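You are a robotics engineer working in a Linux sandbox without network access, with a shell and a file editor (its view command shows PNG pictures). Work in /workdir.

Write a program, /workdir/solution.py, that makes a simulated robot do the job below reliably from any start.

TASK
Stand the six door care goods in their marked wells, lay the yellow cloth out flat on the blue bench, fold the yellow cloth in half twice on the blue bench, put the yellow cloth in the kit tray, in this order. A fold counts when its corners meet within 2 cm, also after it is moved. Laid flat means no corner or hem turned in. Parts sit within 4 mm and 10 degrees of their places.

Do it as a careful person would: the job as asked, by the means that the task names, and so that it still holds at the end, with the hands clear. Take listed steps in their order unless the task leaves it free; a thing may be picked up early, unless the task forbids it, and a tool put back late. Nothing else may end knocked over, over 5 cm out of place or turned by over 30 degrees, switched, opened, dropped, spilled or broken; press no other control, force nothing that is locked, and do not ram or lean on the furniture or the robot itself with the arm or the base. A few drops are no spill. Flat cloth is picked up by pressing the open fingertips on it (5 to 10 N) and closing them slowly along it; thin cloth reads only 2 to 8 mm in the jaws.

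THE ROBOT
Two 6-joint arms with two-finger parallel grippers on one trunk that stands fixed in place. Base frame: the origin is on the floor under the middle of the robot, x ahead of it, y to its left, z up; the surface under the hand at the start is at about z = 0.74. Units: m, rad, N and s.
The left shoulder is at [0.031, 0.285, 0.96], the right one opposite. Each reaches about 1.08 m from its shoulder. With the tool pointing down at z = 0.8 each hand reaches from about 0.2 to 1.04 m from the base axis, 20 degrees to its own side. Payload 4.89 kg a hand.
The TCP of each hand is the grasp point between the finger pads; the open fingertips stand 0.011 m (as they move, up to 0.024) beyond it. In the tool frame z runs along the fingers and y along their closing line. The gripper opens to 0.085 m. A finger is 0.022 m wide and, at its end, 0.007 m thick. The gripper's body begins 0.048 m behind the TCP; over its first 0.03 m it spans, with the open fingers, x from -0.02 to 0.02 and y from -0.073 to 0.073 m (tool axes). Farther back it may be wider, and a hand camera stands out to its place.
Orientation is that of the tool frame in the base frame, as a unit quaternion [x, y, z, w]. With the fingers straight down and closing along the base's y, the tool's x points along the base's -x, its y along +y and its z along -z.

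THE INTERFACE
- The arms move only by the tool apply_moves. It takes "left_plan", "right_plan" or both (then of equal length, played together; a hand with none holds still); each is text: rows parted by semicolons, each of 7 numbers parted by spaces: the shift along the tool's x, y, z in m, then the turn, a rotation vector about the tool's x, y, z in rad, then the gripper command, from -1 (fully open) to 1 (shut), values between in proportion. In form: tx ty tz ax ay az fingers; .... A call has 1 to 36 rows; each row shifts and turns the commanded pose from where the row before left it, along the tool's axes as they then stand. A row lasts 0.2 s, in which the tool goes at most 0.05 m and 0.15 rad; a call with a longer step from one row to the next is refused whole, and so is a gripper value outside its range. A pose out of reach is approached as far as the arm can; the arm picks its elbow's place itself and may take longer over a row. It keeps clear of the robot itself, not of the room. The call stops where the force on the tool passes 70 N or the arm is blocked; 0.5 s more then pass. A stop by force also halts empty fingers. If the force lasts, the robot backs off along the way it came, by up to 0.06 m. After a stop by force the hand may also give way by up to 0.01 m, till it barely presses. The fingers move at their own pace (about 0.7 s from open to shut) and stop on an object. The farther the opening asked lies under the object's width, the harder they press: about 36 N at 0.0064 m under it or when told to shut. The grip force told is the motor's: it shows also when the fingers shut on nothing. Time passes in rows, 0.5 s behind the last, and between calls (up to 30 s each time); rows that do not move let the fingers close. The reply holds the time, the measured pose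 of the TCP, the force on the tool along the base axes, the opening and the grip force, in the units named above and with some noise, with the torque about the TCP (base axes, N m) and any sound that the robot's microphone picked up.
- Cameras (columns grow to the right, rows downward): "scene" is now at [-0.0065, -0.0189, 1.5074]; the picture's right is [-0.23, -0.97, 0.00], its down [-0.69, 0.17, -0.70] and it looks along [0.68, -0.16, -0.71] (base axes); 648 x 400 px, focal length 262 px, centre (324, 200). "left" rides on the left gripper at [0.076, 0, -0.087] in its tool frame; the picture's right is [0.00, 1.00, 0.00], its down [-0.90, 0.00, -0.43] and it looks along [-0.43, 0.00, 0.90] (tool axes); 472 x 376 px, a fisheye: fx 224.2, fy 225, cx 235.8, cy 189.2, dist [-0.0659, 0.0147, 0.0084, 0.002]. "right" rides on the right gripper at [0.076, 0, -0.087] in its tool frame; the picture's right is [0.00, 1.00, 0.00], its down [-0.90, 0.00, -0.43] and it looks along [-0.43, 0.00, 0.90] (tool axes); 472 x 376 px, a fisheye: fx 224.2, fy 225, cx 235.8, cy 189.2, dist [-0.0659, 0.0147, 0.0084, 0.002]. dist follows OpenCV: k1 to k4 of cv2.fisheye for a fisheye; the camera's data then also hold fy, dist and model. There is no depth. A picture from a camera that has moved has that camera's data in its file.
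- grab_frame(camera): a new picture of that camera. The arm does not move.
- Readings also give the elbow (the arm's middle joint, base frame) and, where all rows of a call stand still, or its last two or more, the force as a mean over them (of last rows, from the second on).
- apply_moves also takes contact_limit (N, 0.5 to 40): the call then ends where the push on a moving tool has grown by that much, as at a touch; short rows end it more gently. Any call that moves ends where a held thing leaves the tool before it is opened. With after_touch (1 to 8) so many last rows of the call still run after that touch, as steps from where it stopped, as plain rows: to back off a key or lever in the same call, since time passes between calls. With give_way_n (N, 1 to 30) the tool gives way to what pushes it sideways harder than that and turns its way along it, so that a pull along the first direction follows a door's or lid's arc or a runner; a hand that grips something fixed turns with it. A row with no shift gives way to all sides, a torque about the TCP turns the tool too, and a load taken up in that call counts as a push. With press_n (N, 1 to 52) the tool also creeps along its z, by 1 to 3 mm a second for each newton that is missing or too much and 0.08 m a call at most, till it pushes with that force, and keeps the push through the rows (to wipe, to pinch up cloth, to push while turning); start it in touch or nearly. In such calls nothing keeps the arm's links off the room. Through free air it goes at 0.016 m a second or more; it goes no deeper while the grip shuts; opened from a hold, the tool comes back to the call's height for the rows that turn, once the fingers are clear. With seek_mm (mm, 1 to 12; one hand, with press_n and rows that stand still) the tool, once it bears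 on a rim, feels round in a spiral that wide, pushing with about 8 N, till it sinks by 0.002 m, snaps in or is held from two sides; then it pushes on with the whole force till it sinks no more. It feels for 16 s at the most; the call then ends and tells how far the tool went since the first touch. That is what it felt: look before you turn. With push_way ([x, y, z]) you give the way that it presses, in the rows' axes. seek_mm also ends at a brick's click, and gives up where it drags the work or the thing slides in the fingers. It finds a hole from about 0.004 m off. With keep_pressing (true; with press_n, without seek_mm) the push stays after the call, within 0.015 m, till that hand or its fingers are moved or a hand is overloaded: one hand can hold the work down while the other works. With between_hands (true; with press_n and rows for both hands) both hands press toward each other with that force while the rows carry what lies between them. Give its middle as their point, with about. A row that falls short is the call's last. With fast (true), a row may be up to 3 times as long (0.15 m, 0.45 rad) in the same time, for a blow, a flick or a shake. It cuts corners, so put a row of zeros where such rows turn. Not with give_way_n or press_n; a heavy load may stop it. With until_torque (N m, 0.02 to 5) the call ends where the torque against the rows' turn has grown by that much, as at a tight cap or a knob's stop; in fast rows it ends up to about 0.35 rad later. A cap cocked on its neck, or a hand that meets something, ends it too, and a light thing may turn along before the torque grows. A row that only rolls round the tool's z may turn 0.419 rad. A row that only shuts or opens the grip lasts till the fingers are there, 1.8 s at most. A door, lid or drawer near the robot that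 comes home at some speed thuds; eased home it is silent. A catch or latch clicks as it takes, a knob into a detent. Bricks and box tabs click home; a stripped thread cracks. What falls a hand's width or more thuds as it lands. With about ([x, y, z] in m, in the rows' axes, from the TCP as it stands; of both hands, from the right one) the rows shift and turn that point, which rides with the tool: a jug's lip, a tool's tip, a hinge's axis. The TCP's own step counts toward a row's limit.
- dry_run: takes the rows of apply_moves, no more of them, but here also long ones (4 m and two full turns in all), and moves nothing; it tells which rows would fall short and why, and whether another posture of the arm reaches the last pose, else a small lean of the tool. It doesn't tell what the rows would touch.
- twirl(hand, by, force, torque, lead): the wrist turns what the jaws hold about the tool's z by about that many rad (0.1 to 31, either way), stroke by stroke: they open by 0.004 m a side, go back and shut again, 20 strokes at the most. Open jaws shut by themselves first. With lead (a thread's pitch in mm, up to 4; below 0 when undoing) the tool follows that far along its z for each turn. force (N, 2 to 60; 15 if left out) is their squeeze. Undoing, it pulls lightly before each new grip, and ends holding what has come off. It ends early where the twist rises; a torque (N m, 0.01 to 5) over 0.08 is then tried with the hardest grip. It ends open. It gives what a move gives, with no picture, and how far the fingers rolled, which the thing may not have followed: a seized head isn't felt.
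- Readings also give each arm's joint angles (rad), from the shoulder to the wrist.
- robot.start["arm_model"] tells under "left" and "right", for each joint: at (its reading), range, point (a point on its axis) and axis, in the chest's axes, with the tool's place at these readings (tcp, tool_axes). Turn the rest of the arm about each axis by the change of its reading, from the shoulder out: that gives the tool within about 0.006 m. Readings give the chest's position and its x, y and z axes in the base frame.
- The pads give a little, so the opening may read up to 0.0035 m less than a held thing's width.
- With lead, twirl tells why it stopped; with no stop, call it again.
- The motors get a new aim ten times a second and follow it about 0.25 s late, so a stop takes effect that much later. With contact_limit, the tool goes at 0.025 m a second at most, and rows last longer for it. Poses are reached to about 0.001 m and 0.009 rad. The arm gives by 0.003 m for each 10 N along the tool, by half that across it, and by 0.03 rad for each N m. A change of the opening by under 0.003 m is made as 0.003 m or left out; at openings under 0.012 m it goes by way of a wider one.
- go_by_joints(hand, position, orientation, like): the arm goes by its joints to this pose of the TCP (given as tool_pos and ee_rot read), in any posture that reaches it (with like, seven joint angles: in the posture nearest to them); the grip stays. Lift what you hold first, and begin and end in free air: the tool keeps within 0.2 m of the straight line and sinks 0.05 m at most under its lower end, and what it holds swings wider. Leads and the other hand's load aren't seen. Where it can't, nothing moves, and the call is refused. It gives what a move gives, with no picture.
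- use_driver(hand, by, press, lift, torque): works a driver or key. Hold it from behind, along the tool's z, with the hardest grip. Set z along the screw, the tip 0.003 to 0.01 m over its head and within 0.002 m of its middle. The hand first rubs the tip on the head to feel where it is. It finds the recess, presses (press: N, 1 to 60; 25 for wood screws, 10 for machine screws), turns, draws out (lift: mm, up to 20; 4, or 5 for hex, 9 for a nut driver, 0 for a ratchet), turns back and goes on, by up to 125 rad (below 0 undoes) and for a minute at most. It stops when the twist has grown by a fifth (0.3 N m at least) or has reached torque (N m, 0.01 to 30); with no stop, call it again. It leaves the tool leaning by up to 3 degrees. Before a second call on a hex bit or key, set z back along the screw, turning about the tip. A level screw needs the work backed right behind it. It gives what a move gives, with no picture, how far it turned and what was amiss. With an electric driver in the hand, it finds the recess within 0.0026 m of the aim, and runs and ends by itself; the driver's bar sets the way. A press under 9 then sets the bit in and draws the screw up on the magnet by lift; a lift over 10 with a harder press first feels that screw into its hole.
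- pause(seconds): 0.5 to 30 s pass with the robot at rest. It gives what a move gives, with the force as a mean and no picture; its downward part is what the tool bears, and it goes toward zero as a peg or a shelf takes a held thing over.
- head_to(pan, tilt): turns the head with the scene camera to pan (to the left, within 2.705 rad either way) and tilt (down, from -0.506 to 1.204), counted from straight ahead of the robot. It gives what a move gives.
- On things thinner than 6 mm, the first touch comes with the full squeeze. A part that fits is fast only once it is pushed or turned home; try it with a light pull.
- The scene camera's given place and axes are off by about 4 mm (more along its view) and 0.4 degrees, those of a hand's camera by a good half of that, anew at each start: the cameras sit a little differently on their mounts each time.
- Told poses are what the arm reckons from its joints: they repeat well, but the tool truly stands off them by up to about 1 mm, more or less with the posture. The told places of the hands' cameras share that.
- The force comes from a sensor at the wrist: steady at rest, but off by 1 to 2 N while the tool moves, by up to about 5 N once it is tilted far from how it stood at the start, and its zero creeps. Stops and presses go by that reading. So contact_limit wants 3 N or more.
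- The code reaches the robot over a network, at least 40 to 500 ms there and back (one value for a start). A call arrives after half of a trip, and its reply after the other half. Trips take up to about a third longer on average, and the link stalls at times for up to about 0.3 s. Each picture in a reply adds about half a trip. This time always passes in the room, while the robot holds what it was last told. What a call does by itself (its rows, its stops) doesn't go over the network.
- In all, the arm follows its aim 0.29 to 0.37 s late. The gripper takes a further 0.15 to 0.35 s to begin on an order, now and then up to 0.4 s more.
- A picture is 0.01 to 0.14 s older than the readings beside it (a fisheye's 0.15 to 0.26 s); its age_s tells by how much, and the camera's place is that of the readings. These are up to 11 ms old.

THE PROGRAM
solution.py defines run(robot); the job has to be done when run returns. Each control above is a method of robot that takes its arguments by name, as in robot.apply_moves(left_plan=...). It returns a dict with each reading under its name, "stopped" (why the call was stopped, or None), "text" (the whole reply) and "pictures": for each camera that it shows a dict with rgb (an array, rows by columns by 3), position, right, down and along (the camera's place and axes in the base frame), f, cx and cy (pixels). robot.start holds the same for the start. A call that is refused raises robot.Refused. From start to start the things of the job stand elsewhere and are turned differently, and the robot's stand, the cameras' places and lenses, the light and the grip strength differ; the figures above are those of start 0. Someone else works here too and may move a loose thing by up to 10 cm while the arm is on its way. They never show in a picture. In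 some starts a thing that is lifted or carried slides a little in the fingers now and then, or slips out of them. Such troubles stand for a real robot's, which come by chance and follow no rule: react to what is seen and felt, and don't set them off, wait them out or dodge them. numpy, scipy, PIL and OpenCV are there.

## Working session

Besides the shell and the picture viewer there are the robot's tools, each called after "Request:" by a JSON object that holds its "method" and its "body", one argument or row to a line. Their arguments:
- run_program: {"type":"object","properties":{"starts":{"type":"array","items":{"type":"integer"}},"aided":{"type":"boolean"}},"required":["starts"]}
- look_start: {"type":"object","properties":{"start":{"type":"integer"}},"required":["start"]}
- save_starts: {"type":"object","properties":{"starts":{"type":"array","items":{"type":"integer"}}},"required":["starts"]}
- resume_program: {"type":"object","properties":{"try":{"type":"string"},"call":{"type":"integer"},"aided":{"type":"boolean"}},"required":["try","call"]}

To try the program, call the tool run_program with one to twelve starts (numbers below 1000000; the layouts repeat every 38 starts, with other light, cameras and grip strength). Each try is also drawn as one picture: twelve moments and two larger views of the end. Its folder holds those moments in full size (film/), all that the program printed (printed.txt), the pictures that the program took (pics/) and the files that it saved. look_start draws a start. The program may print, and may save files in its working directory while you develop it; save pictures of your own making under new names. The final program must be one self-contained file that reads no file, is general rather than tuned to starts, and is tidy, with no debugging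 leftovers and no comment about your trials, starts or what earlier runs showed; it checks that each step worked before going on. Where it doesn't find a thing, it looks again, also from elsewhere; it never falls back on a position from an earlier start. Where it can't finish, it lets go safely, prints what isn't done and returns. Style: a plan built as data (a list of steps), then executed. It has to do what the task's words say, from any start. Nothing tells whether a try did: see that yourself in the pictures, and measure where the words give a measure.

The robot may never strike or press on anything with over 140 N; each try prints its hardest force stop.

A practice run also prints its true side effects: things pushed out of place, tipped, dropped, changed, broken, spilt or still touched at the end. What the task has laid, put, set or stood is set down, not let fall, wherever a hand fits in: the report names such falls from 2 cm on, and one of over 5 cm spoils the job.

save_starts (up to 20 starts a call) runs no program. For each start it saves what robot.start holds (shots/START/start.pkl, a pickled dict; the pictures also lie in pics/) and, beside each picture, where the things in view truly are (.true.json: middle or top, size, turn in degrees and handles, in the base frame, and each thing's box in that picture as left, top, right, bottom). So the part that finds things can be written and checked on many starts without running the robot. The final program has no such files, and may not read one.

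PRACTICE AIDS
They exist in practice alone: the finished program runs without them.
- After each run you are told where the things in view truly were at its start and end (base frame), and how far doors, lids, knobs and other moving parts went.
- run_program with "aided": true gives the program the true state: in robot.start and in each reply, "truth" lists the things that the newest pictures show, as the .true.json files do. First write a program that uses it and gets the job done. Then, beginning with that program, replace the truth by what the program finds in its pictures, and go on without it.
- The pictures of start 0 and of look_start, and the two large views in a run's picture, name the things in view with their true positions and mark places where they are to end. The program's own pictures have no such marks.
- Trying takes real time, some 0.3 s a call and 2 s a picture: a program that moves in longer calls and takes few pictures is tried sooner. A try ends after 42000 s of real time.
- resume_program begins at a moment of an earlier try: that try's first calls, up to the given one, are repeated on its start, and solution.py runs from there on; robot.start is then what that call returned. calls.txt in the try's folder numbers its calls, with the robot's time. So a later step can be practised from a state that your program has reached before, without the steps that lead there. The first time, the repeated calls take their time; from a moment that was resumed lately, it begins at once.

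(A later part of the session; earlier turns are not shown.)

```bash
cd /workdir && cat src/c_find.py
```

```text
COLOURS = {"white": (175, 175, 176), "beige": (165, 135, 92), "red": (135, 55, 50), "brown": (75, 54, 48), "black": (48, 48, 50),
           "orange": (160, 92, 38), "green": (42, 72, 64), "blue": (110, 128, 161), "yellow": (200, 175, 55)}
WAXES = ("white", "beige", "red", "brown")


@dataclass(frozen=True)
class Good:
    name: str
    colours: tuple      # its own colour, then those that it may seem to have
    radius: float
    height: float
    body: float         # the height of its part with the full radius
    grip: float         # the height at which the fingertips take it
    cap: float = 0.0    # the radius of the cap or label on its top


STICKS = [Good(colour + " wax stick", (colour, *WAXES), 0.009, 0.055, 0.055, 0.028) for colour in WAXES]
BOTTLE = Good("door oil bottle", ("orange", "beige", "yellow"), 0.015, 0.081, 0.051, 0.032, 0.009)
TIN = Good("green wax tin", ("green",), 0.02, 0.035, 0.035, 0.02, 0.0175)


def colour_gaps(rgb):
    """How far each colour is from each of the named ones; lightness counts little."""
    logs = np.log(rgb + 8)[..., None, :] - np.log(np.float32([*COLOURS.values()]) + 8)
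    return np.linalg.norm(logs - 0.88 * logs.mean(-1, keepdims=True), axis=-1)


def sticks_by_colour(colours):
    """For four colours, the stick that each belongs to."""
    return [STICKS[k] for k in optimize.linear_sum_assignment(colour_gaps(np.array(colours))[:, :4] ** 2)[1]]


def is_yellow(rgb):
    r, g, b = np.moveaxis(rgb, -1, 0)
    return (2 * g - r - b > 0.17 * g + 4) & (r > 1.25 * b) & (b < 0.72 * g)


def ring(angles):
    return np.stack([np.cos(angles), np.sin(angles), np.zeros_like(angles)], -1)


def near(xy, radius, step, z):
    return grid(xy[0] - radius, xy[0] + radius, xy[1] - radius, xy[1] + radius, z, step)


def standing_outline(good, feet, eye):
    """Points on the edges that a good shows to the eye when it stands at these feet, and their outward directions."""
    toward = (eye - feet)[:, None, :]
    facing = np.arctan2(toward[..., 1], toward[..., 0])
    graze = np.arccos(np.minimum(1, good.radius / (np.hypot(toward[..., 0], toward[..., 1]) + 1e-9)))
    spread, rise = np.linspace(-1, 1, 7), np.linspace(0.15, 0.85, 5) * good.body
    parts = [(facing + graze * spread, good.radius, 0 * spread), (facing + graze + 0 * rise, good.radius, rise),
             (facing - graze + 0 * rise, good.radius, rise),
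             (facing + np.pi + (np.pi - graze) * spread, good.radius, good.body + 0 * spread)]
    if good.cap:
        around = np.arange(12) * np.pi / 6
        parts.append((facing + around, good.cap, good.height + 0 * around))
    points = [feet[:, None] + ring(angles) * radius + Z * heights[:, None] for angles, radius, heights in parts]
    return np.concatenate(points, 1), ring(np.concatenate([part[0] for part in parts], 1))


def edge_score(view, points, outward):
    """From 0 to 1 for each row of outline points: how clear an edge runs there."""
    inner, outer = (np.log(view.sample(points + depth * outward) + 8) for depth in (-0.002, 0.002))
    return np.minimum(np.linalg.norm(inner - outer, axis=-1) / 0.25, 1).mean(1) ** 2


def best_shift(view, points, outward):
    """The level shift that lays a round outline on the edges next to it."""
    depths = np.linspace(-0.0022, 0.0022, 23)
    profiles = np.sqrt(view.sample(points[:, None] + depths[:, None] * outward[:, None]))
    slopes = np.linalg.norm(np.gradient(profiles, axis=1), axis=-1) + 1e-6
    offsets = slopes ** 4 @ depths / np.sum(slopes ** 4, 1)
    weights = strength = np.minimum(slopes.max(1) / np.median(slopes.max(1)), 1)
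    for _ in range(6):
        shift = np.linalg.lstsq((outward + Z) * weights[:, None], offsets * weights, rcond=None)[0]
        weights = strength / np.hypot(1, ((outward + Z) @ shift - offsets) / 0.0003)
    return at(shift)


def locate(views, good, feet, others):
    """The one of this grid of feet, clear of the other goods, at which two views agree best that the good stands."""
    scores = np.zeros((len(views), *feet.shape[:2]))
    free = np.all([np.linalg.norm(feet - other, axis=-1) > 0.028 for other in others] + [feet[..., 0] > FRONT], 0)
    weights = np.float32([1 if name == good.colours[0] else 0.7 * (name in good.colours) for name in COLOURS])
    middles = feet + good.body / 2 * Z
    for view, score in zip(views, scores):
        zone = weights[colour_gaps(view.rgb).argmin(-1)]
        likely = free & view.shows(middles) & (view.sample(middles, cv2.dilate(zone, np.ones((31, 31) if good.cap else (3, 3)))) > 0)
        if likely.any():
            points, outward = standing_outline(good, feet[likely], view.origin)
            share = view.sample((points - 0.003 * outward)[:, :24], zone).mean(1) / (0.3 if good.cap else 0.8)
            on_cloth = is_yellow(view.sample((points + 0.006 * outward)[:, :24])).mean(1)
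            score[likely] = edge_score(view, points, outward) * np.minimum(share, 1) * (1 - on_cloth)
    agreed = np.sort(ndimage.maximum_filter(scores, (1, 3, 3)), 0)[-2] + 0.1 * scores.mean(0)
    if DEV: locate.score = agreed.max()
    if agreed.max() < 0.45:
        raise Trouble(f"the {good.name} is not in view")
    return feet.reshape(-1, 3)[np.argmax(agreed)]


def pinpoint(view, good, guess):
    """The exact foot of the good that stands near this place, or None."""
    feet = near(guess, 0.009, 0.001, guess[2]).reshape(-1, 3)
    foot = feet[np.argmax(edge_score(view, *standing_outline(good, feet, view.origin)))]
    for _ in range(4):
        (points,), (outward,) = standing_outline(good, foot[None], view.origin)
        first = 24 * (good.cap > 0.8 * good.radius)
        foot = foot + best_shift(view, points[first:], outward[first:])
    score = edge_score(view, *standing_outline(good, foot[None], view.origin))[0]
    if DEV: pinpoint.score = score
    return foot if score > 0.45 and view.shows(foot + good.body / 2 * Z) else None


def stick_colour(views, foot):
    axis = foot + np.linspace(0.005, 0.05, 9)[:, None] * Z
    return np.median(np.concatenate([view.sample(axis[None])[0][view.shows(axis)] for view in views]), 0)


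class Tray:
    """The kit tray as one view shows it. Its own x runs from the bay to the row of wells."""
    HALF = np.array([0.135, 0.113])
    FLOOR, BLOCK, RIM = BENCH + 0.006, BENCH + 0.022, BENCH + 0.03
    BAY = (-0.033, 0.0)
    WELLS = [(0.105, y) for y in (0.095, 0.064, 0.033, 0.002, -0.035, -0.082)]

    def __init__(self, view):
        plane = grid(0.61, 1.07, -0.70, 0.15, self.RIM - 0.004, 0.002)
        rgb = view.sample(plane)
        wood = ndimage.binary_closing((rgb[..., 0] > 1.05 * rgb[..., 2]) & ~is_yellow(rgb), iterations=2)
        labels, count = ndimage.label(ndimage.binary_opening(ndimage.binary_fill_holes(wood), iterations=6))
        for label in range(1, count + 1):
            middle, sides, degrees = cv2.minAreaRect(np.float32(plane[labels == label][:, :2]))
            if np.allclose(sorted(sides, reverse=True), 2 * self.HALF, atol=0.015):
                self.middle, self.turn = np.array(middle), np.radians((degrees + 90 * (sides[0] < sides[1]) + 90) % 180 - 90)
                return
        raise Trouble("the tray is not in view")

    def point(self, x, y, z=0.0):
        return at(self.middle + x * heading(self.turn) + y * across(heading(self.turn)), z)

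    def ground(self, points):
        """These points, put on the bench, the tray's floor or the top of its block of wells."""
        own = (points[..., :2] - self.middle) @ np.column_stack([heading(self.turn), across(heading(self.turn))])
        block = (own[..., 0] > 0.065) & (np.linalg.norm(own[..., None, :] - self.WELLS, axis=-1).min(-1) > 0.009)
        z = np.where((abs(own) < self.HALF).all(-1), np.where(block, self.BLOCK, self.FLOOR), BENCH)
        return np.concatenate([points[..., :2], z[..., None]], -1)


def find_well(view, good, guess):
    """The exact middle of the good's empty well near this place, or None."""
    outward, radius = ring(np.arange(32) * np.pi / 16), good.radius + 0.0006
    middles = near(guess, 0.012, 0.001, Tray.BLOCK).reshape(-1, 1, 3)
    inner, outer = (np.log(view.sample(middles + (radius + depth) * outward).sum(-1) + 24) for depth in (-0.0012, 0.0012))
    scores = np.clip((outer - inner) / 0.2, -1, 1).mean(1)
    middle = middles[np.argmax(scores), 0]
    for _ in range(3):
        middle = middle + best_shift(view, middle + radius * outward, outward)
    if DEV: find_well.score = scores.max()
    return middle if scores.max() > 0.5 and view.shows(middle) else None


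def fit_mount(sightings):
    """The shift and turn of a hand's camera with which its views agree best. A sighting is (view, name, point)."""
    def misses(mount):
        places = {}
        for view, name, point in sightings:
            origin, axes = view.mounted(mount)
            ray = view.axes @ (point - view.origin) @ axes
            places.setdefault(name, []).append(origin + ray * (point[2] - origin[2]) / ray[2])
        gaps = [(np.array(seen) - np.mean(seen, 0))[:, :2].ravel() / 0.0005 for seen in places.values()]
        return np.concatenate([*gaps, mount / np.repeat([0.003, 0.006], 3)])

    return optimize.least_squares(misses, np.zeros(6), loss="soft_l1", x_scale=0.001).x
```

```bash
cd /workdir && cat src/d_goods.py src/f_plan.py
```

```text
CARRY = BENCH + 0.048   # the height of a carried good's foot
TRAVEL = 0.93           # the height at which an empty hand clears the goods
LEAFLET = 0.9           # the leaflet leans behind this


class Job:
    """The robot and what it has found out so far."""

    def __init__(self, robot):
        self.rig = Rig(robot)
        self.attempt = 0
        self.tray = None
        self.home = None    # where the tray belongs
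        self.wells = {}     # each good's well, in the tray's axes
        self.feet = {}      # where each good stands
        self.waiting = []   # the goods that are not yet in their wells
        self.good, self.hand, self.held = None, "right", None   # the good in work, its hand, its foot in that tool's frame

    def elsewhere(self):
        """A shift of the places to look from, another one for each try of a step."""
        return self.attempt * np.array([-0.02, 0.015, 0.02])

    def route(self):
        """The way to the wells along the bench's front, round the cloth. The left hand brings goods to its first point."""
        y = self.tray.middle[1]
        return [np.array([FRONT + 0.055, y + 0.43]), np.array([FRONT + 0.045, y + 0.14]), self.tray.point(-0.08, 0.05)[:2]]

    def way_from(self, xy):
        """The points of the route that a good at this place has still to pass."""
        gate, corner, bay = self.route()
        return [gate, corner, bay] if xy[1] > gate[1] else [np.array([gate[0], xy[1]]), corner, bay] if xy[1] > corner[1] else [bay]


def park(job, hand):
    job.rig.rise(hand, TRAVEL)
    place = (0.60, job.tray.middle[1] + 0.75) if hand == "left" else (0.75, job.tray.middle[1])
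    if np.linalg.norm(job.rig.aim[hand][0][:2] - place) > 0.01:
        job.rig.move({hand: [(at(place, 0.98),)]})


def look_round(rig, hand, p):
    """Three views from one place, with the hand turned a quarter further for each."""
    views = []
    for yaw in np.array([1, 0, -1]) * np.copysign(np.pi / 2, attitude(rig.aim[hand][1])[2]):
        rig.move({hand: [(p, upright(yaw), OPEN)]})
        views.append(rig.look(hand))
    return views


def find_tray(job):
    job.rig.rise("right", TRAVEL)
    for y in (job.tray.middle[1] if job.tray else -0.3, -0.42, -0.18):
        job.rig.move({"right": [(np.array([0.80, y, 0.98]), upright(), OPEN)]})
        view = job.rig.look("right")
        with suppress(Trouble):
            job.tray = Tray(view)
            if DEV: print("TRAY", job.tray.middle, np.degrees(job.tray.turn))
            return view
    raise Trouble("the tray is not in view")


def find_wells(job):
    """Finds the wells, reads their marks and lets them tell how the right camera sits."""
    views = [find_tray(job)]
    views += look_round(job.rig, "right", job.tray.point(0.085, 0, 0.86) + job.elsewhere())
    sightings = [(view, k, find_well(view, good, job.tray.point(*well)))
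                 for k, (good, well) in enumerate(zip([*STICKS, BOTTLE, TIN], Tray.WELLS)) for view in views]
    sightings = [sighting for sighting in sightings if sighting[2] is not None]
    wells = [middle for view, k, middle in sightings if view is views[2]]
    if len(wells) < 6 or len(sightings) < 15:
        raise Trouble("the wells are not in view")
    job.rig.mount["right"] = fit_mount(sightings)
    marks = [near(well - 0.0275 * at(heading(job.tray.turn)), 0.002, 0.0005, Tray.BLOCK) for well in wells[:4]]
    sticks = sticks_by_colour([np.median(views[2].sample(mark), (0, 1)) for mark in marks])
    job.wells = dict(zip([*sticks, BOTTLE, TIN], Tray.WELLS))
    if DEV: print("WELLS", len(sightings), job.rig.mount["right"] * 1000, [g.name for g in sticks])
    park(job, "right")


def find_goods(job):
    """Finds the six goods and lets them tell how the left camera sits."""
    rig, y = job.rig, job.tray.middle[1] + 0.59
    rig.rise("left", 0.98)
    views = [view for side in (-0.11, 0.11) for view in look_round(rig, "left", [0.78, y + side, 0.98] + job.elsewhere())]
    feet = []
    for good in (TIN, BOTTLE, *STICKS):
        feet.append(locate(views, good, grid(FRONT, LEAFLET, y - 0.32, y + 0.3, BENCH, 0.0025), feet))
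        if DEV: print("FOUND", feet[-1], locate.score)
    job.waiting = [TIN, BOTTLE, *sticks_by_colour([stick_colour(views, foot) for foot in feet[2:]])]
    job.feet = dict(zip(job.waiting, feet))
    sightings = [(view, good, pinpoint(view, good, foot)) for good, foot in job.feet.items() for view in views]
    rig.mount["left"] = fit_mount([(view, good, foot + good.body / 2 * Z) for view, good, foot in sightings if foot is not None])
    if DEV: print("GOODS", rig.mount["left"] * 1000, {g.name[:5]: (f[:2] - KNOWN[g.name]["centre"][:2]).round(3) for g, f in job.feet.items() if g.name in KNOWN})


def free_turn(job, good, foot, liked):
    """The hand's orientation that leaves its fingers most room round the good at this place."""
    def room(yaw):
        least = min(0.02, LEAFLET - foot[0] - 0.07 * abs(np.sin(yaw)) - 0.02 * abs(np.cos(yaw)))
        for other, there in job.feet.items():
            if other is not good:
                over = there[2] + other.height - foot[2] - good.grip
                extent = 0.011 if over < 0.031 else 0.02, good.radius + 0.016 + max(0, over - 0.012) / 2
                beyond = np.maximum(abs((there - foot) @ upright(yaw))[:2] - extent, 0)
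                least = min(least, np.linalg.norm(beyond) - other.radius)
        return least - 0.002 * abs(yaw - liked)

    return upright(max(np.linspace(-np.pi / 2, np.pi / 2, 25), key=room))


def holds_good(job):
    return job.rig.gap[job.hand] < 2 * job.good.radius and abs(job.rig.width(job.hand) - 2 * job.good.radius) < 0.0022


def take(job, hand):
    """Looks at the good from close by, grips it and lifts it."""
    rig, good, foot = job.rig, job.good, job.feet[job.good]
    park(job, "right" if hand == "left" else "left")
    job.hand = hand
    rig.rise(hand, TRAVEL)
    R = free_turn(job, good, foot, np.pi / 2 * (hand == "right"))
    rig.move({hand: [(at(foot, TRAVEL), R, OPEN), (foot + 0.11 * Z,)]})
    foot = pinpoint(rig.look(hand), good, foot)
    if DEV: print("HOVER", good.name, foot, pinpoint.score, KNOWN.get(good.name, {}).get("centre"))
    if foot is None:
        raise Trouble(f"the {good.name} is no longer where it was")
    job.feet[good], width = foot, 2 * good.radius
    rig.move({hand: [(None, None, width + 0.016), (foot + (min(good.height, 0.06) + 0.005 + tip_reach(width)) * Z,)]}, speed=0.1)
    if not rig.move({hand: [(foot + (good.grip + tip_reach(width)) * Z,)]}, speed=0.025, contact_limit=6):
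        raise Trouble("a finger has met something")
    rig.set_gap([hand], width - 0.004)
    if not holds_good(job):
        raise Trouble(f"the {good.name} is not in the jaws")
    p, R = rig.pose(hand)
    job.held = R.T @ (foot - p) * [1, 0, 1]
    carry(job, [at(foot, max(CARRY, foot[2] + 0.02))])


def held_foot(job):
    p, R = job.rig.pose(job.hand)
    return p + R @ job.held


def carry(job, feet, R=None, speed=0.12, **options):
    """Takes the held good's foot through these points. False where it ended at a touch."""
    if DEV: print("  carry", np.round(feet[-1], 4))
    now = job.rig.pose(job.hand)[1]
    reached = job.rig.move({job.hand: [(foot - (now if R is None else R) @ job.held, R) for foot in feet]}, speed, **options)
    if not holds_good(job):
        raise Trouble(f"the {job.good.name} has left the jaws")
    return reached


def lower(job, foot):
    return carry(job, [foot], speed=0.025, contact_limit=4)


def release(job):
    job.feet[job.good], job.held = job.tray.ground(held_foot(job)), None
    job.rig.set_gap([job.hand], 2 * job.good.radius + 0.01)
    job.rig.rise(job.hand, TRAVEL)


def set_down(job, way):
    """Carries the good along this way and stands it on the bench at its end."""
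    end = at(way[-1], BENCH)
    carry(job, [at(xy, CARRY) for xy in (held_foot(job), *way)], free_turn(job, job.good, end, attitude(job.rig.aim[job.hand][1])[2]))
    if lower(job, end - 0.012 * Z):
        raise Trouble(f"the {job.good.name} has not met the bench")
    release(job)


def seat(job):
    """Carries the good to its well, looks at the well once more and feels the good in."""
    tray, good = job.tray, job.good
    x, y = job.wells[good]
    carry(job, [at(xy, CARRY) for xy in (*job.way_from(job.feet[good]), tray.point(x - 0.045, y))], upright(np.pi / 2 + tray.turn))
    well = find_well(job.rig.look("right"), good, tray.point(x, y))
    if DEV: print("WELL", well, find_well.score, "foot", held_foot(job), "true", KNOWN.get(good.name, {}).get("centre"), KNOWN.get(good.name, {}).get("tilt"))
    if well is None:
        raise Trouble(f"the well of the {good.name} is not in view")
    carry(job, [at(well, CARRY)])
    lower(job, well + 0.002 * Z)
    for miss in (0 * X, X, -X, Y, -Y):
        foot = held_foot(job)
        carry(job, [foot + 0.003 * Z, at(well + 0.0016 * miss, foot[2] + 0.003)], speed=0.03)
        lower(job, at(well + 0.0016 * miss, Tray.FLOOR - 0.008))
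        if DEV: print("INSERT", miss, held_foot(job) - at(well, Tray.FLOOR), job.rig.now["right_wrist_torque"])
        if held_foot(job)[2] < Tray.FLOOR + 0.007:
            return release(job)
    raise Trouble(f"the {good.name} does not go into its well")


def stand_next_good(job):
    """Stands the good that is foremost on the route in its well, so that none is carried over another."""
    def distance(good):
        return np.linalg.norm(np.diff([job.feet[good][:2], *job.way_from(job.feet[good])], axis=0), axis=1).sum()

    job.good, gate = min(job.waiting, key=distance), job.route()[0]
    if DEV: tag(job.good.name.split()[0])
    foot = job.feet[job.good]
    if foot[1] > gate[1] + 0.06 or spare_reach("right", at(foot, TRAVEL), upright()) < 0.02:
        take(job, "left")
        set_down(job, [gate])
    take(job, "right")
    seat(job)
    job.waiting.remove(job.good)


def regain_good(job):
    """After a mishap: a good that is still held is put back on the bench, one that is lost is looked for."""
    rig, good = job.rig, job.good
    if job.held is not None:
        job.feet[good] = held_foot(job)
    around = job.feet[good]
    if job.held is not None and holds_good(job):
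        set_down(job, [xy for xy in job.route()[:0:-1] if xy[1] > around[1]] + job.route()[:1])
        return find_tray(job)
    job.held = None
    rig.set_gap([job.hand], 2 * good.radius + 0.016)
    hand = "left" if around[1] > job.route()[0][1] else "right"
    for each in HANDS:
        park(job, each)
    views = []
    for z, reach in ((0.95, 0.13), (1.0, 0.2)):
        views += look_round(rig, hand, np.array([min(around[0], 0.8) - (z - 0.95), around[1], z]))
        with suppress(Trouble):
            others = [foot for other, foot in job.feet.items() if other is not good]
            job.feet[good] = locate(views, good, job.tray.ground(near(around, reach, 0.0025, 0)), others)
            if DEV: print("REFOUND", job.feet[good], locate.score, KNOWN.get(good.name))
            return
    raise Trouble(f"the {good.name} is not found")


def slide_tray(job, y):
    """Slides the tray by its right wall till its middle is at this y."""
    rig = job.rig
    wall = job.tray.point(0.005, 0.0035 - Tray.HALF[1], Tray.RIM + 0.007)
    rig.move({"right": [(at(wall, TRAVEL), upright(), 0.035), (wall + 0.025 * Z,)]})
    if not rig.move({"right": [(wall,)]}, speed=0.025, contact_limit=6):
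        raise Trouble("a finger has met the tray")
    rig.set_gap(["right"], 0.003)
    if not 0.004 < rig.width("right") < 0.012:
        raise Trouble("the tray's wall is not in the jaws")
    rig.move({"right": [(wall + (y - job.tray.middle[1]) * Y,)]}, speed=0.05)
    rig.set_gap(["right"], 0.03)
    job.tray.middle[1] = y
    find_tray(job)
    if abs(job.tray.middle[1] - y) > 0.012:
        raise Trouble("the tray has not followed")


def make_room(job):
    if job.home is None:
        find_tray(job)
        job.home = job.tray.middle[1]
    slide_tray(job, job.home - 0.1)


def put_tray_back(job):
    find_tray(job)
    slide_tray(job, job.home)


def let_go_of_tray(job):
    job.rig.set_gap(["right"], 0.035)
    find_tray(job)


@dataclass(frozen=True)
class Step:
    name: str
    act: object
    recover: object = None  # what makes ready for another try
    tries: int = 3


PLAN = [
    Step("find the tray's wells", find_wells),
    Step("find the goods", find_goods),
    *[Step(f"stand good {number} of 6 in its well", stand_next_good, regain_good, 5) for number in range(1, 7)],
    Step("slide the tray aside", make_room, let_go_of_tray),
    Step("slide the tray back", put_tray_back, let_go_of_tray),
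]


def perform(job, step):
    for job.attempt in range(step.tries):
        try:
            if DEV: tag(step.act.__name__.split("_")[-1])
            if job.attempt and step.recover:
                step.recover(job)
            step.act(job)
            return True
        except Trouble as trouble:
            print(f"{step.name}: {trouble}")
    with suppress(Trouble):
        if step.recover:
            step.recover(job)
    return False


def run(robot):
    job = Job(robot)
    for number, step in enumerate(PLAN):
        if not perform(job, step):
            print("Not done:", "; ".join(left.name for left in PLAN[number:]))
            break
    for hand in HANDS:
        with suppress(Trouble):
            job.rig.rise(hand, TRAVEL)
```

```bash
cd /workdir && cat src/e_cloth.py
```

```text
CLOTH_SIDE = 0.292
LANE = -0.09
SIDEWAYS = 1.15


class Outline:
    """The cloth's silhouette on a level plane."""
    STEP = 0.001

    def __init__(self, view, z, window=(0.53, 1.09, -0.66, 0.40)):
        points = grid(*window, z, self.STEP)
        r, g, b = np.moveaxis(cv2.GaussianBlur(view.sample(points), (0, 0), 1.0), -1, 0)
        core = ndimage.binary_opening((2 * g - r - b > 0.17 * g + 4) & (r > 1.25 * b), iterations=2)
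        labels, count = ndimage.label(ndimage.binary_closing(core, iterations=4))
        if not count:
            raise Trouble("the cloth is not in view")
        core = labels == 1 + np.argmax(np.bincount(labels.ravel())[1:])
        inner, outer = ndimage.binary_erosion(core, iterations=3), ~ndimage.binary_dilation(core, iterations=8)
        tint = (r + g) / 2 - b
        halfway = sum(tint[tuple(ndimage.distance_transform_edt(~zone, return_distances=False, return_indices=True))]
                      for zone in (inner, outer)) / 2
        mask = ndimage.binary_fill_holes(ndimage.binary_dilation(inner, iterations=8, mask=tint > halfway))
        self.inside = points[mask][:, :2]
        if len(self.inside) < 300:
            raise Trouble("the cloth is not in view")
        self.area = len(self.inside) * self.STEP ** 2 / CLOTH_SIDE ** 2
        self.middle = self.inside.mean(0)
        rim = max(cv2.findContours(mask.astype(np.uint8), cv2.RETR_EXTERNAL, cv2.CHAIN_APPROX_NONE)[0], key=len)[:, 0]
        self.rim = points[rim[:, 1], rim[:, 0], :2]
        self.fit_sides()

    def fit_sides(self):
        """Corners run near left, far left, far right, near right; side k goes from corner k to the next."""
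        self.tips = np.array([self.rim[np.argmax(self.rim @ way)] for way in ((-1, 1), (1, 1), (1, -1), (-1, -1))])
        lines, self.waves = [], []
        for k in range(4):
            a, b = self.tips[k], self.tips[(k + 1) % 4]
            along = (self.rim - a) @ (b - a) / max((b - a) @ (b - a), 1e-9)
            out = across(unit(b - a + 1e-9))
            edge = self.rim[(abs(along - 0.5) < 0.42) & ((self.rim - self.middle) @ out > 0)]
            edge = edge if len(edge) > 5 else np.array([a, b])
            line = cv2.fitLine(np.float32(edge * 1000), cv2.DIST_HUBER, 2, 0.01, 0.01).ravel().astype(float)
            normal = across(line[:2])
            lines.append((normal, normal @ line[2:] / 1000))
            self.waves.append(np.abs(edge @ normal - lines[-1][1]).max())
        self.corners = np.array([np.linalg.lstsq([lines[k - 1][0], lines[k][0]], [lines[k - 1][1], lines[k][1]], rcond=None)[0]
                                 for k in range(4)])
        self.lengths = np.linalg.norm(np.roll(self.corners, -1, 0) - self.corners, axis=1)
        self.blunt = np.array([np.linalg.norm(self.rim - c, axis=1).min() for c in self.corners])

    def lies_flat(self):
        return self.area > 0.985 and self.lengths.min() > CLOTH_SIDE - 0.008 and self.blunt.max() < 0.011

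    def is_heap(self):
        return self.area < 0.42 or np.linalg.norm(self.tips[0] - self.tips[3]) < 0.15

    def has_side_turned_in(self):
        return self.lengths[[0, 2]].min() > CLOTH_SIDE - 0.025 and self.lengths[[1, 3]].max() < CLOTH_SIDE - 0.015

    def near_corners(self):
        """Left and right. A flat cloth's are placed by its whole square, a sharp one by its sides, a ragged one by its tip."""
        if self.lies_flat():
            a, b, c, d = self.corners
            half = unit(a + b - c - d + across(b + c - a - d)) * CLOTH_SIDE / 2
            return [self.corners.mean(0) + across(half) + s * half for s in (1, -1)]
        return [self.corners[k] if np.linalg.norm(self.corners[k] - self.tips[k]) < 0.006 else self.tips[k] for k in (0, 3)]

    def near_lobes(self):
        """The two tips of a heap's end that faces the robot, the left one first."""
        end = self.inside[self.inside[:, 0] < self.inside[:, 0].min() + 0.06].mean(0)
        way = unit(end - self.middle - 0.01 * X[:2])
        rim = self.rim[self.rim @ way > (self.rim @ way).max() - 0.05]
        return [rim[np.argmax(rim @ (way - s * across(way)))] for s in (1, -1)], way


def check_grip(rig, layers=1):
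    if min(rig.width(h) for h in HANDS) < (0.0006 if layers == 1 else 0.0017):
        raise Trouble("a hand has missed the cloth or a layer of it")


class Pair:
    """Both hands side by side. xy is the middle between the fingertips, span runs from there to the left ones.

    height counts from the bench, lean points the fingers ahead, splay leans each wrist away from the other,
    turn swings the whole pair to the left, and alike puts both cameras on the left instead of outside.
    """

    def __init__(self, rig, left, right, **state):
        self.rig = rig
        span = (np.asarray(left) - right) / 2
        self.state = dict(xy=np.asarray(left) - span, span=span, height=0.13, lean=0.0, splay=(0.0, 0.0),
                          turn=0.0, alike=False, gap=0.0) | state

    @staticmethod
    def pose(hand, xy, span, height, lean, splay, turn, alike, gap):
        line = at(heading(np.clip(np.arctan2(span[1], span[0]), 1.15, np.pi - 1.15) + turn))
        out = SIDE[hand] * line
        tilt = Rot.from_rotvec(-lean * line) * Rot.from_rotvec(np.cross(Z, out) * splay[hand == "right"])
        camera = line if alike else out
        R = tilt.as_matrix() @ np.column_stack([camera, np.cross(camera, Z), -Z])
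        tips = at(xy, BENCH + height) + SIDE[hand] * Rot.from_euler("z", turn).apply(at(span))
        return tips - R[:, 2] * tip_reach(gap), R, gap

    def go(self, *stations, **options):
        ways = {h: [] for h in HANDS}
        for station in stations:
            self.state.update(station)
            for h in HANDS:
                ways[h].append(self.pose(h, **self.state))
        return self.rig.move(ways, **options)

    def follow(self, y, *stations, **options):
        """Stations given as (x, height, lean)."""
        self.go(*[dict(xy=(x, y), height=height, lean=lean) for x, height, lean in stations], **options)

    def set_gap(self, gap):
        self.rig.set_gap(HANDS, gap)
        self.state["gap"] = gap

    def squared(self, slack=0.001):
        """The span that the hands have now, turned along y."""
        left, right = (p + R[:, 2] * tip_reach(0) for p, R in (self.rig.pose(h) for h in HANDS))
        return Y[:2] * (np.linalg.norm((left - right)[:2]) / 2 - slack)

    def pinch(self):
        """Presses the open fingertips on the cloth and closes them slowly."""
        self.go(dict(height=0.05), dict(height=0.01))
        self.rig.hold_still(HANDS, 4, press_n=7)
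        self.rig.hold_still(HANDS, 4, gap=0.0, press_n=7)
        self.state["gap"] = 0.0
        for hand in HANDS:
            if self.rig.now[hand + "_grasp_force"] < 12:
                self.rig.set_gap([hand], self.rig.width(hand) + 0.004)
                self.rig.set_gap([hand], 0.0)
        check_grip(self.rig)

    def drag(self, left, right):
        """Presses the shut fingertips on the cloth and slides them to these places."""
        self.go(dict(gap=0.0), dict(height=0.03))
        self.go(dict(height=0.002), speed=0.1)
        self.rig.hold_still(HANDS, 3, press_n=4)
        self.rig.move({h: [(self.rig.aim[h][0] + at(goal - self.state["xy"] - SIDE[h] * self.state["span"]),)]
                       for h, goal in zip(HANDS, (left, right))}, speed=0.06, press_n=4)
        self.go(dict(xy=(left + right) / 2, span=(left - right) / 2, height=0.05))

    def scoop(self):
        """Lifts the hem that overhangs the bench with the lower fingers and shuts the jaws on it."""
        y, face = self.state["xy"][1], FRONT - 0.0025 - 0.011 * np.sin(max(self.state["splay"]))

        def lower_tip(back, height, gap=0.048):
            return dict(xy=(face - back + gap / 2 * np.cos(SIDEWAYS), y), height=height + gap / 2 * np.sin(SIDEWAYS),
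                        gap=gap, lean=SIDEWAYS)

        self.go(dict(xy=(FRONT - 0.03, y), height=0.13, lean=0.5, gap=0.048), lower_tip(0.04, 0.05), lower_tip(0.04, -0.021))
        for sweep in (0.0035, 0.007, 0.009):
            self.go(lower_tip(0.02, -0.021), lower_tip(0, -0.021), speed=0.1)
            self.go(lower_tip(0, -0.012), lower_tip(sweep, 0.004), speed=0.05)
            self.go(lower_tip(sweep, 0.004, 0.014), rows=6)
            self.set_gap(0.0)
            if max(self.rig.width(h) for h in HANDS) < 0.0065 or sweep > 0.008:
                break
            self.set_gap(0.048)

    def stretch(self):
        """Pulls the held edge taut."""
        self.go(dict(span=(CLOTH_SIDE / 2 + 0.04) * Y[:2]), contact_limit=3)
        check_grip(self.rig)
        span = self.squared(0.003)
        self.state.update(span=span, splay=(0, 0) if span[1] > 0.1 else (0.25, 0.25))

    def let_go(self, gap=0.012, distance=0.05):
        """Opens a little and draws the fingers off the cloth."""
        self.set_gap(max(gap, *(self.rig.width(h) + 0.008 for h in HANDS)))
        self.rig.move({h: [(self.rig.aim[h][0] - distance * self.rig.aim[h][1][:, 2],)] for h in HANDS}, speed=0.12)
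        self.set_gap(0.04)
        self.rig.move({h: [(self.rig.aim[h][0] + 0.05 * Z,)] for h in HANDS})

    def part(self, xy):
        self.go(dict(xy=xy, height=0.18, span=0.14 * Y[:2], lean=0.0, splay=(0, 0), turn=0.0))


def survey(rig, z=BENCH + 0.001, xy=(0.76, LANE), height=0.29):
    rig.move({"left": [(np.array([0.60, 0.18, 0.96]), upright(-np.pi / 2), 0.05)],
              "right": [(at(xy, BENCH + height), upright(np.pi / 2), OPEN)]})
    cloth = Outline(rig.look("right"), z)
    if DEV: show(cloth)
    return cloth


OVER_THE_EDGE = (0.565, 0.33, 0), (0.565, 0.20, 0), (0.70, 0.08, 0)


def pinch_and_draw(pair):
    """Pinches the cloth, pulls the pinches apart and draws the cloth over the bench's front edge."""
    pair.pinch()
    pair.go(dict(height=0.08), dict(xy=(0.68, LANE), height=0.33, span=pair.squared()), dict(turn=0.0))
    pair.stretch()
    pair.follow(LANE, *OVER_THE_EDGE, (0.87, 0.04, 0.15), (0.87, 0.02, 0.15), speed=0.2)
    pair.let_go(0.03)


def open_heap(rig, cloth, inset):
    """Takes a heap by its two nearest tips."""
    above = np.clip(cloth.middle + [-0.04, 0.04], (0.62, -0.3), (0.82, 0.0))
    tips, way = survey(rig, BENCH + 0.012, above, 0.24).near_lobes()
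    spots = [tip - inset * unit(way - 0.5 * s * across(way)) for tip, s in zip(tips, (1, -1))]
    pair = Pair(rig, *spots, splay=(0.35, 0.35), gap=0.045)
    span = pair.state["span"]
    pair.go(dict(span=span + 0.07 * Y[:2]), dict(span=span))
    pinch_and_draw(pair)


def draw_by_side(rig, cloth):
    """Takes the cloth by its right side, so that hems turned in at the sides come to lie near and far."""
    far, near = cloth.corners[2:]
    line = unit(near - far)
    spots = near - 0.022 * line - 0.028 * across(line), far + 0.022 * line - 0.028 * across(line)
    pair = Pair(rig, *spots, turn=np.pi / 2, alike=True, gap=0.045)
    pair.state["span"] = -across(pair.state["span"])
    pair.go(dict(xy=(0.72, LANE), height=0.2, turn=0.0), dict(xy=np.mean(spots, 0), height=0.13, turn=np.pi / 2))
    pinch_and_draw(pair)


def take_near_edge(rig, cloth, overhang, layers=1, alike=False):
    """Drags the near edge out over the bench's front edge and takes it there by its ends."""
    left, right = cloth.near_corners()
    half, line = np.linalg.norm(left - right) / 2, unit(left - right)
    inward, splay = -across(line) * (overhang + 0.016), 0.22 * (half < 0.105)
    pair = Pair(rig, left + inward - 0.018 * line, right + inward + 0.018 * line, splay=(splay, splay))
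    y = np.clip(pair.state["xy"][1], lane(half) - 0.015, lane(half) + 0.015)
    pair.drag(*[np.array([FRONT + 0.014, y + s * (half - 0.018)]) for s in (1, -1)])
    if DEV: DEV("gdrag")
    pair.state.update(span=(half - 0.015) * Y[:2], alike=alike)
    pair.scoop()
    pair.bite = pair.state["xy"][0] - FRONT + overhang - 0.002
    if DEV: print("BITE", pair.bite, pair.state["xy"][0]); DEV("gbit")
    check_grip(rig, layers)
    return pair


def lane(half):
    """Where a cloth of this half width is worked on."""
    return LANE + max(0, CLOTH_SIDE / 2 - half) / 2


def hang(pair, y):
    pair.follow(y, (0.60, 0.09, 0.9), (0.70, 0.33, 0.0))
    check_grip(pair.rig)


def draw_out(rig, cloth):
    """Hangs the cloth by its near corners and draws it back on to the bench over the front edge."""
    pair = take_near_edge(rig, cloth, 0.013)
    hang(pair, LANE)
    if pair.state["span"][1] < CLOTH_SIDE / 2 - 0.018:
        pair.stretch()
    pair.follow(LANE, *OVER_THE_EDGE, (0.855, 0.07, 0.0), (0.875, 0.03, 0.05), speed=0.18)
    check_grip(rig)
    pair.set_gap(max(0.016, *(rig.width(h) + 0.008 for h in HANDS)))
    pair.follow(LANE, (0.908, 0.018, 0.25), speed=0.08)
    pair.go(dict(gap=0.04, height=0.04), dict(xy=(0.86, LANE), height=0.12))


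def fold_over(pair):
    """Draws the hanging cloth just on to the bench, then lays the held hem back on the other one."""
    rig, span, hem = pair.rig, pair.state["span"][1], FRONT + 0.014
    y = lane(span + 0.015)
    hang(pair, y)
    pair.follow(y, *OVER_THE_EDGE, (hem + 0.2, 0.055, 0), speed=0.18)
    pair.follow(y, (hem + CLOTH_SIDE - pair.bite - 0.015, 0.05, 0), speed=0.1)
    pair.follow(y, (hem + 0.216, 0.10, 0.2), (hem + 0.146, 0.12, 0.45), (hem + 0.05, 0.06, 1.05), speed=0.12)
    check_grip(rig)
    below = []
    for hand, corner in zip(HANDS, (0, 3)):
        due = np.array([hem, y + SIDE[hand] * (span + 0.015)])
        tip = Outline(rig.look(hand), BENCH, (hem - 0.03, hem + 0.08, due[1] - 0.05, due[1] + 0.05)).tips[corner]
        if DEV: print("BELOW", tip, "due", due)
        below.append(due + np.clip(tip - due, -0.025, 0.025))
    goal = np.mean(below, 0) + pair.bite * X[:2]
    pair.go(dict(xy=goal + [0.015, 0], height=0.032, lean=1.1, span=unit(below[0] - below[1]) * span),
            dict(xy=goal, height=0.021), speed=0.08)
    pair.let_go()
    pair.part((0.6, LANE))


def first_fold(rig, cloth):
    fold_over(take_near_edge(rig, cloth, 0.017))


def turn_lengthwise(rig, cloth):
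    """Lifts the once folded cloth by its paired corners and lays it down with a short side along the front edge."""
    pair = take_near_edge(rig, cloth, 0.02, layers=2, alike=True)
    x, y = FRONT + pair.state["span"][1] + 0.02, LANE - 0.016
    pair.follow(pair.state["xy"][1], (0.60, 0.07, 0.9), (0.68, 0.18, 0.45), speed=0.18)
    pair.go(*[dict(xy=(x, y + 0.05 * k), turn=k * np.pi / 6) for k in (1, 2, 3)])
    check_grip(rig)
    pair.go(*[dict(xy=(x, y + back), height=height, lean=lean)
              for back, height, lean in ((0.15, 0.14, 0.45), (0.11, 0.115, 0.45), (0.05, 0.065, 0.5), (0, 0.018, 0.6))], speed=0.12)
    check_grip(rig)
    pair.let_go(0.014, 0.04)
    pair.go(dict(height=0.18, lean=0.3), dict(xy=(0.68, LANE), turn=0.0, lean=0.0))


def second_fold(rig, cloth):
    fold_over(take_near_edge(rig, cloth, 0.019, layers=2))


def stow(rig, cloth, bay):
    pair = take_near_edge(rig, cloth, 0.021, layers=4)
    y = pair.state["xy"][1]
    pair.go(dict(xy=(0.60, y), height=0.07, lean=0.9), dict(xy=(0.68, y), height=0.2, lean=0.6, splay=(0.38, 0.02)), speed=0.15)
    x, y = bay
    pair.follow(y, (x + 0.02, 0.2, 0.6), (x + 0.08, 0.18, 0.6), speed=0.15)
    pair.follow(y, (x + 0.08, 0.155, 0.6), (x + 0.04, 0.115, 0.6), (x - 0.024, 0.05, 0.6), (x - 0.054, 0.022, 0.6), speed=0.13)
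    check_grip(rig)
    pair.let_go(0.018, 0.06)
    pair.go(dict(xy=(0.66, -0.2), height=0.18, span=0.12 * Y[:2], lean=0.3, splay=(0.1, 0)))


def put_cloth_down(rig):
    """After a mishap: a cloth that hangs is drawn out on to the bench, one that lies is let go."""
    tips = [p + R[:, 2] * tip_reach(rig.gap[h]) for h in HANDS for p, R in [rig.pose(h)]]
    pair = Pair(rig, tips[0][:2], tips[1][:2], splay=(0.3, 0.3))
    if any(rig.gap[h] == 0 and rig.width(h) > 0.0006 and tip[2] > BENCH + 0.08 for h, tip in zip(HANDS, tips)):
        pair.go(dict(xy=(0.70, LANE), height=0.33, span=np.clip(pair.squared(), 0, 0.14)))
        pair.follow(LANE, *OVER_THE_EDGE, (0.87, 0.02, 0.15))
    pair.let_go(0.03)
```

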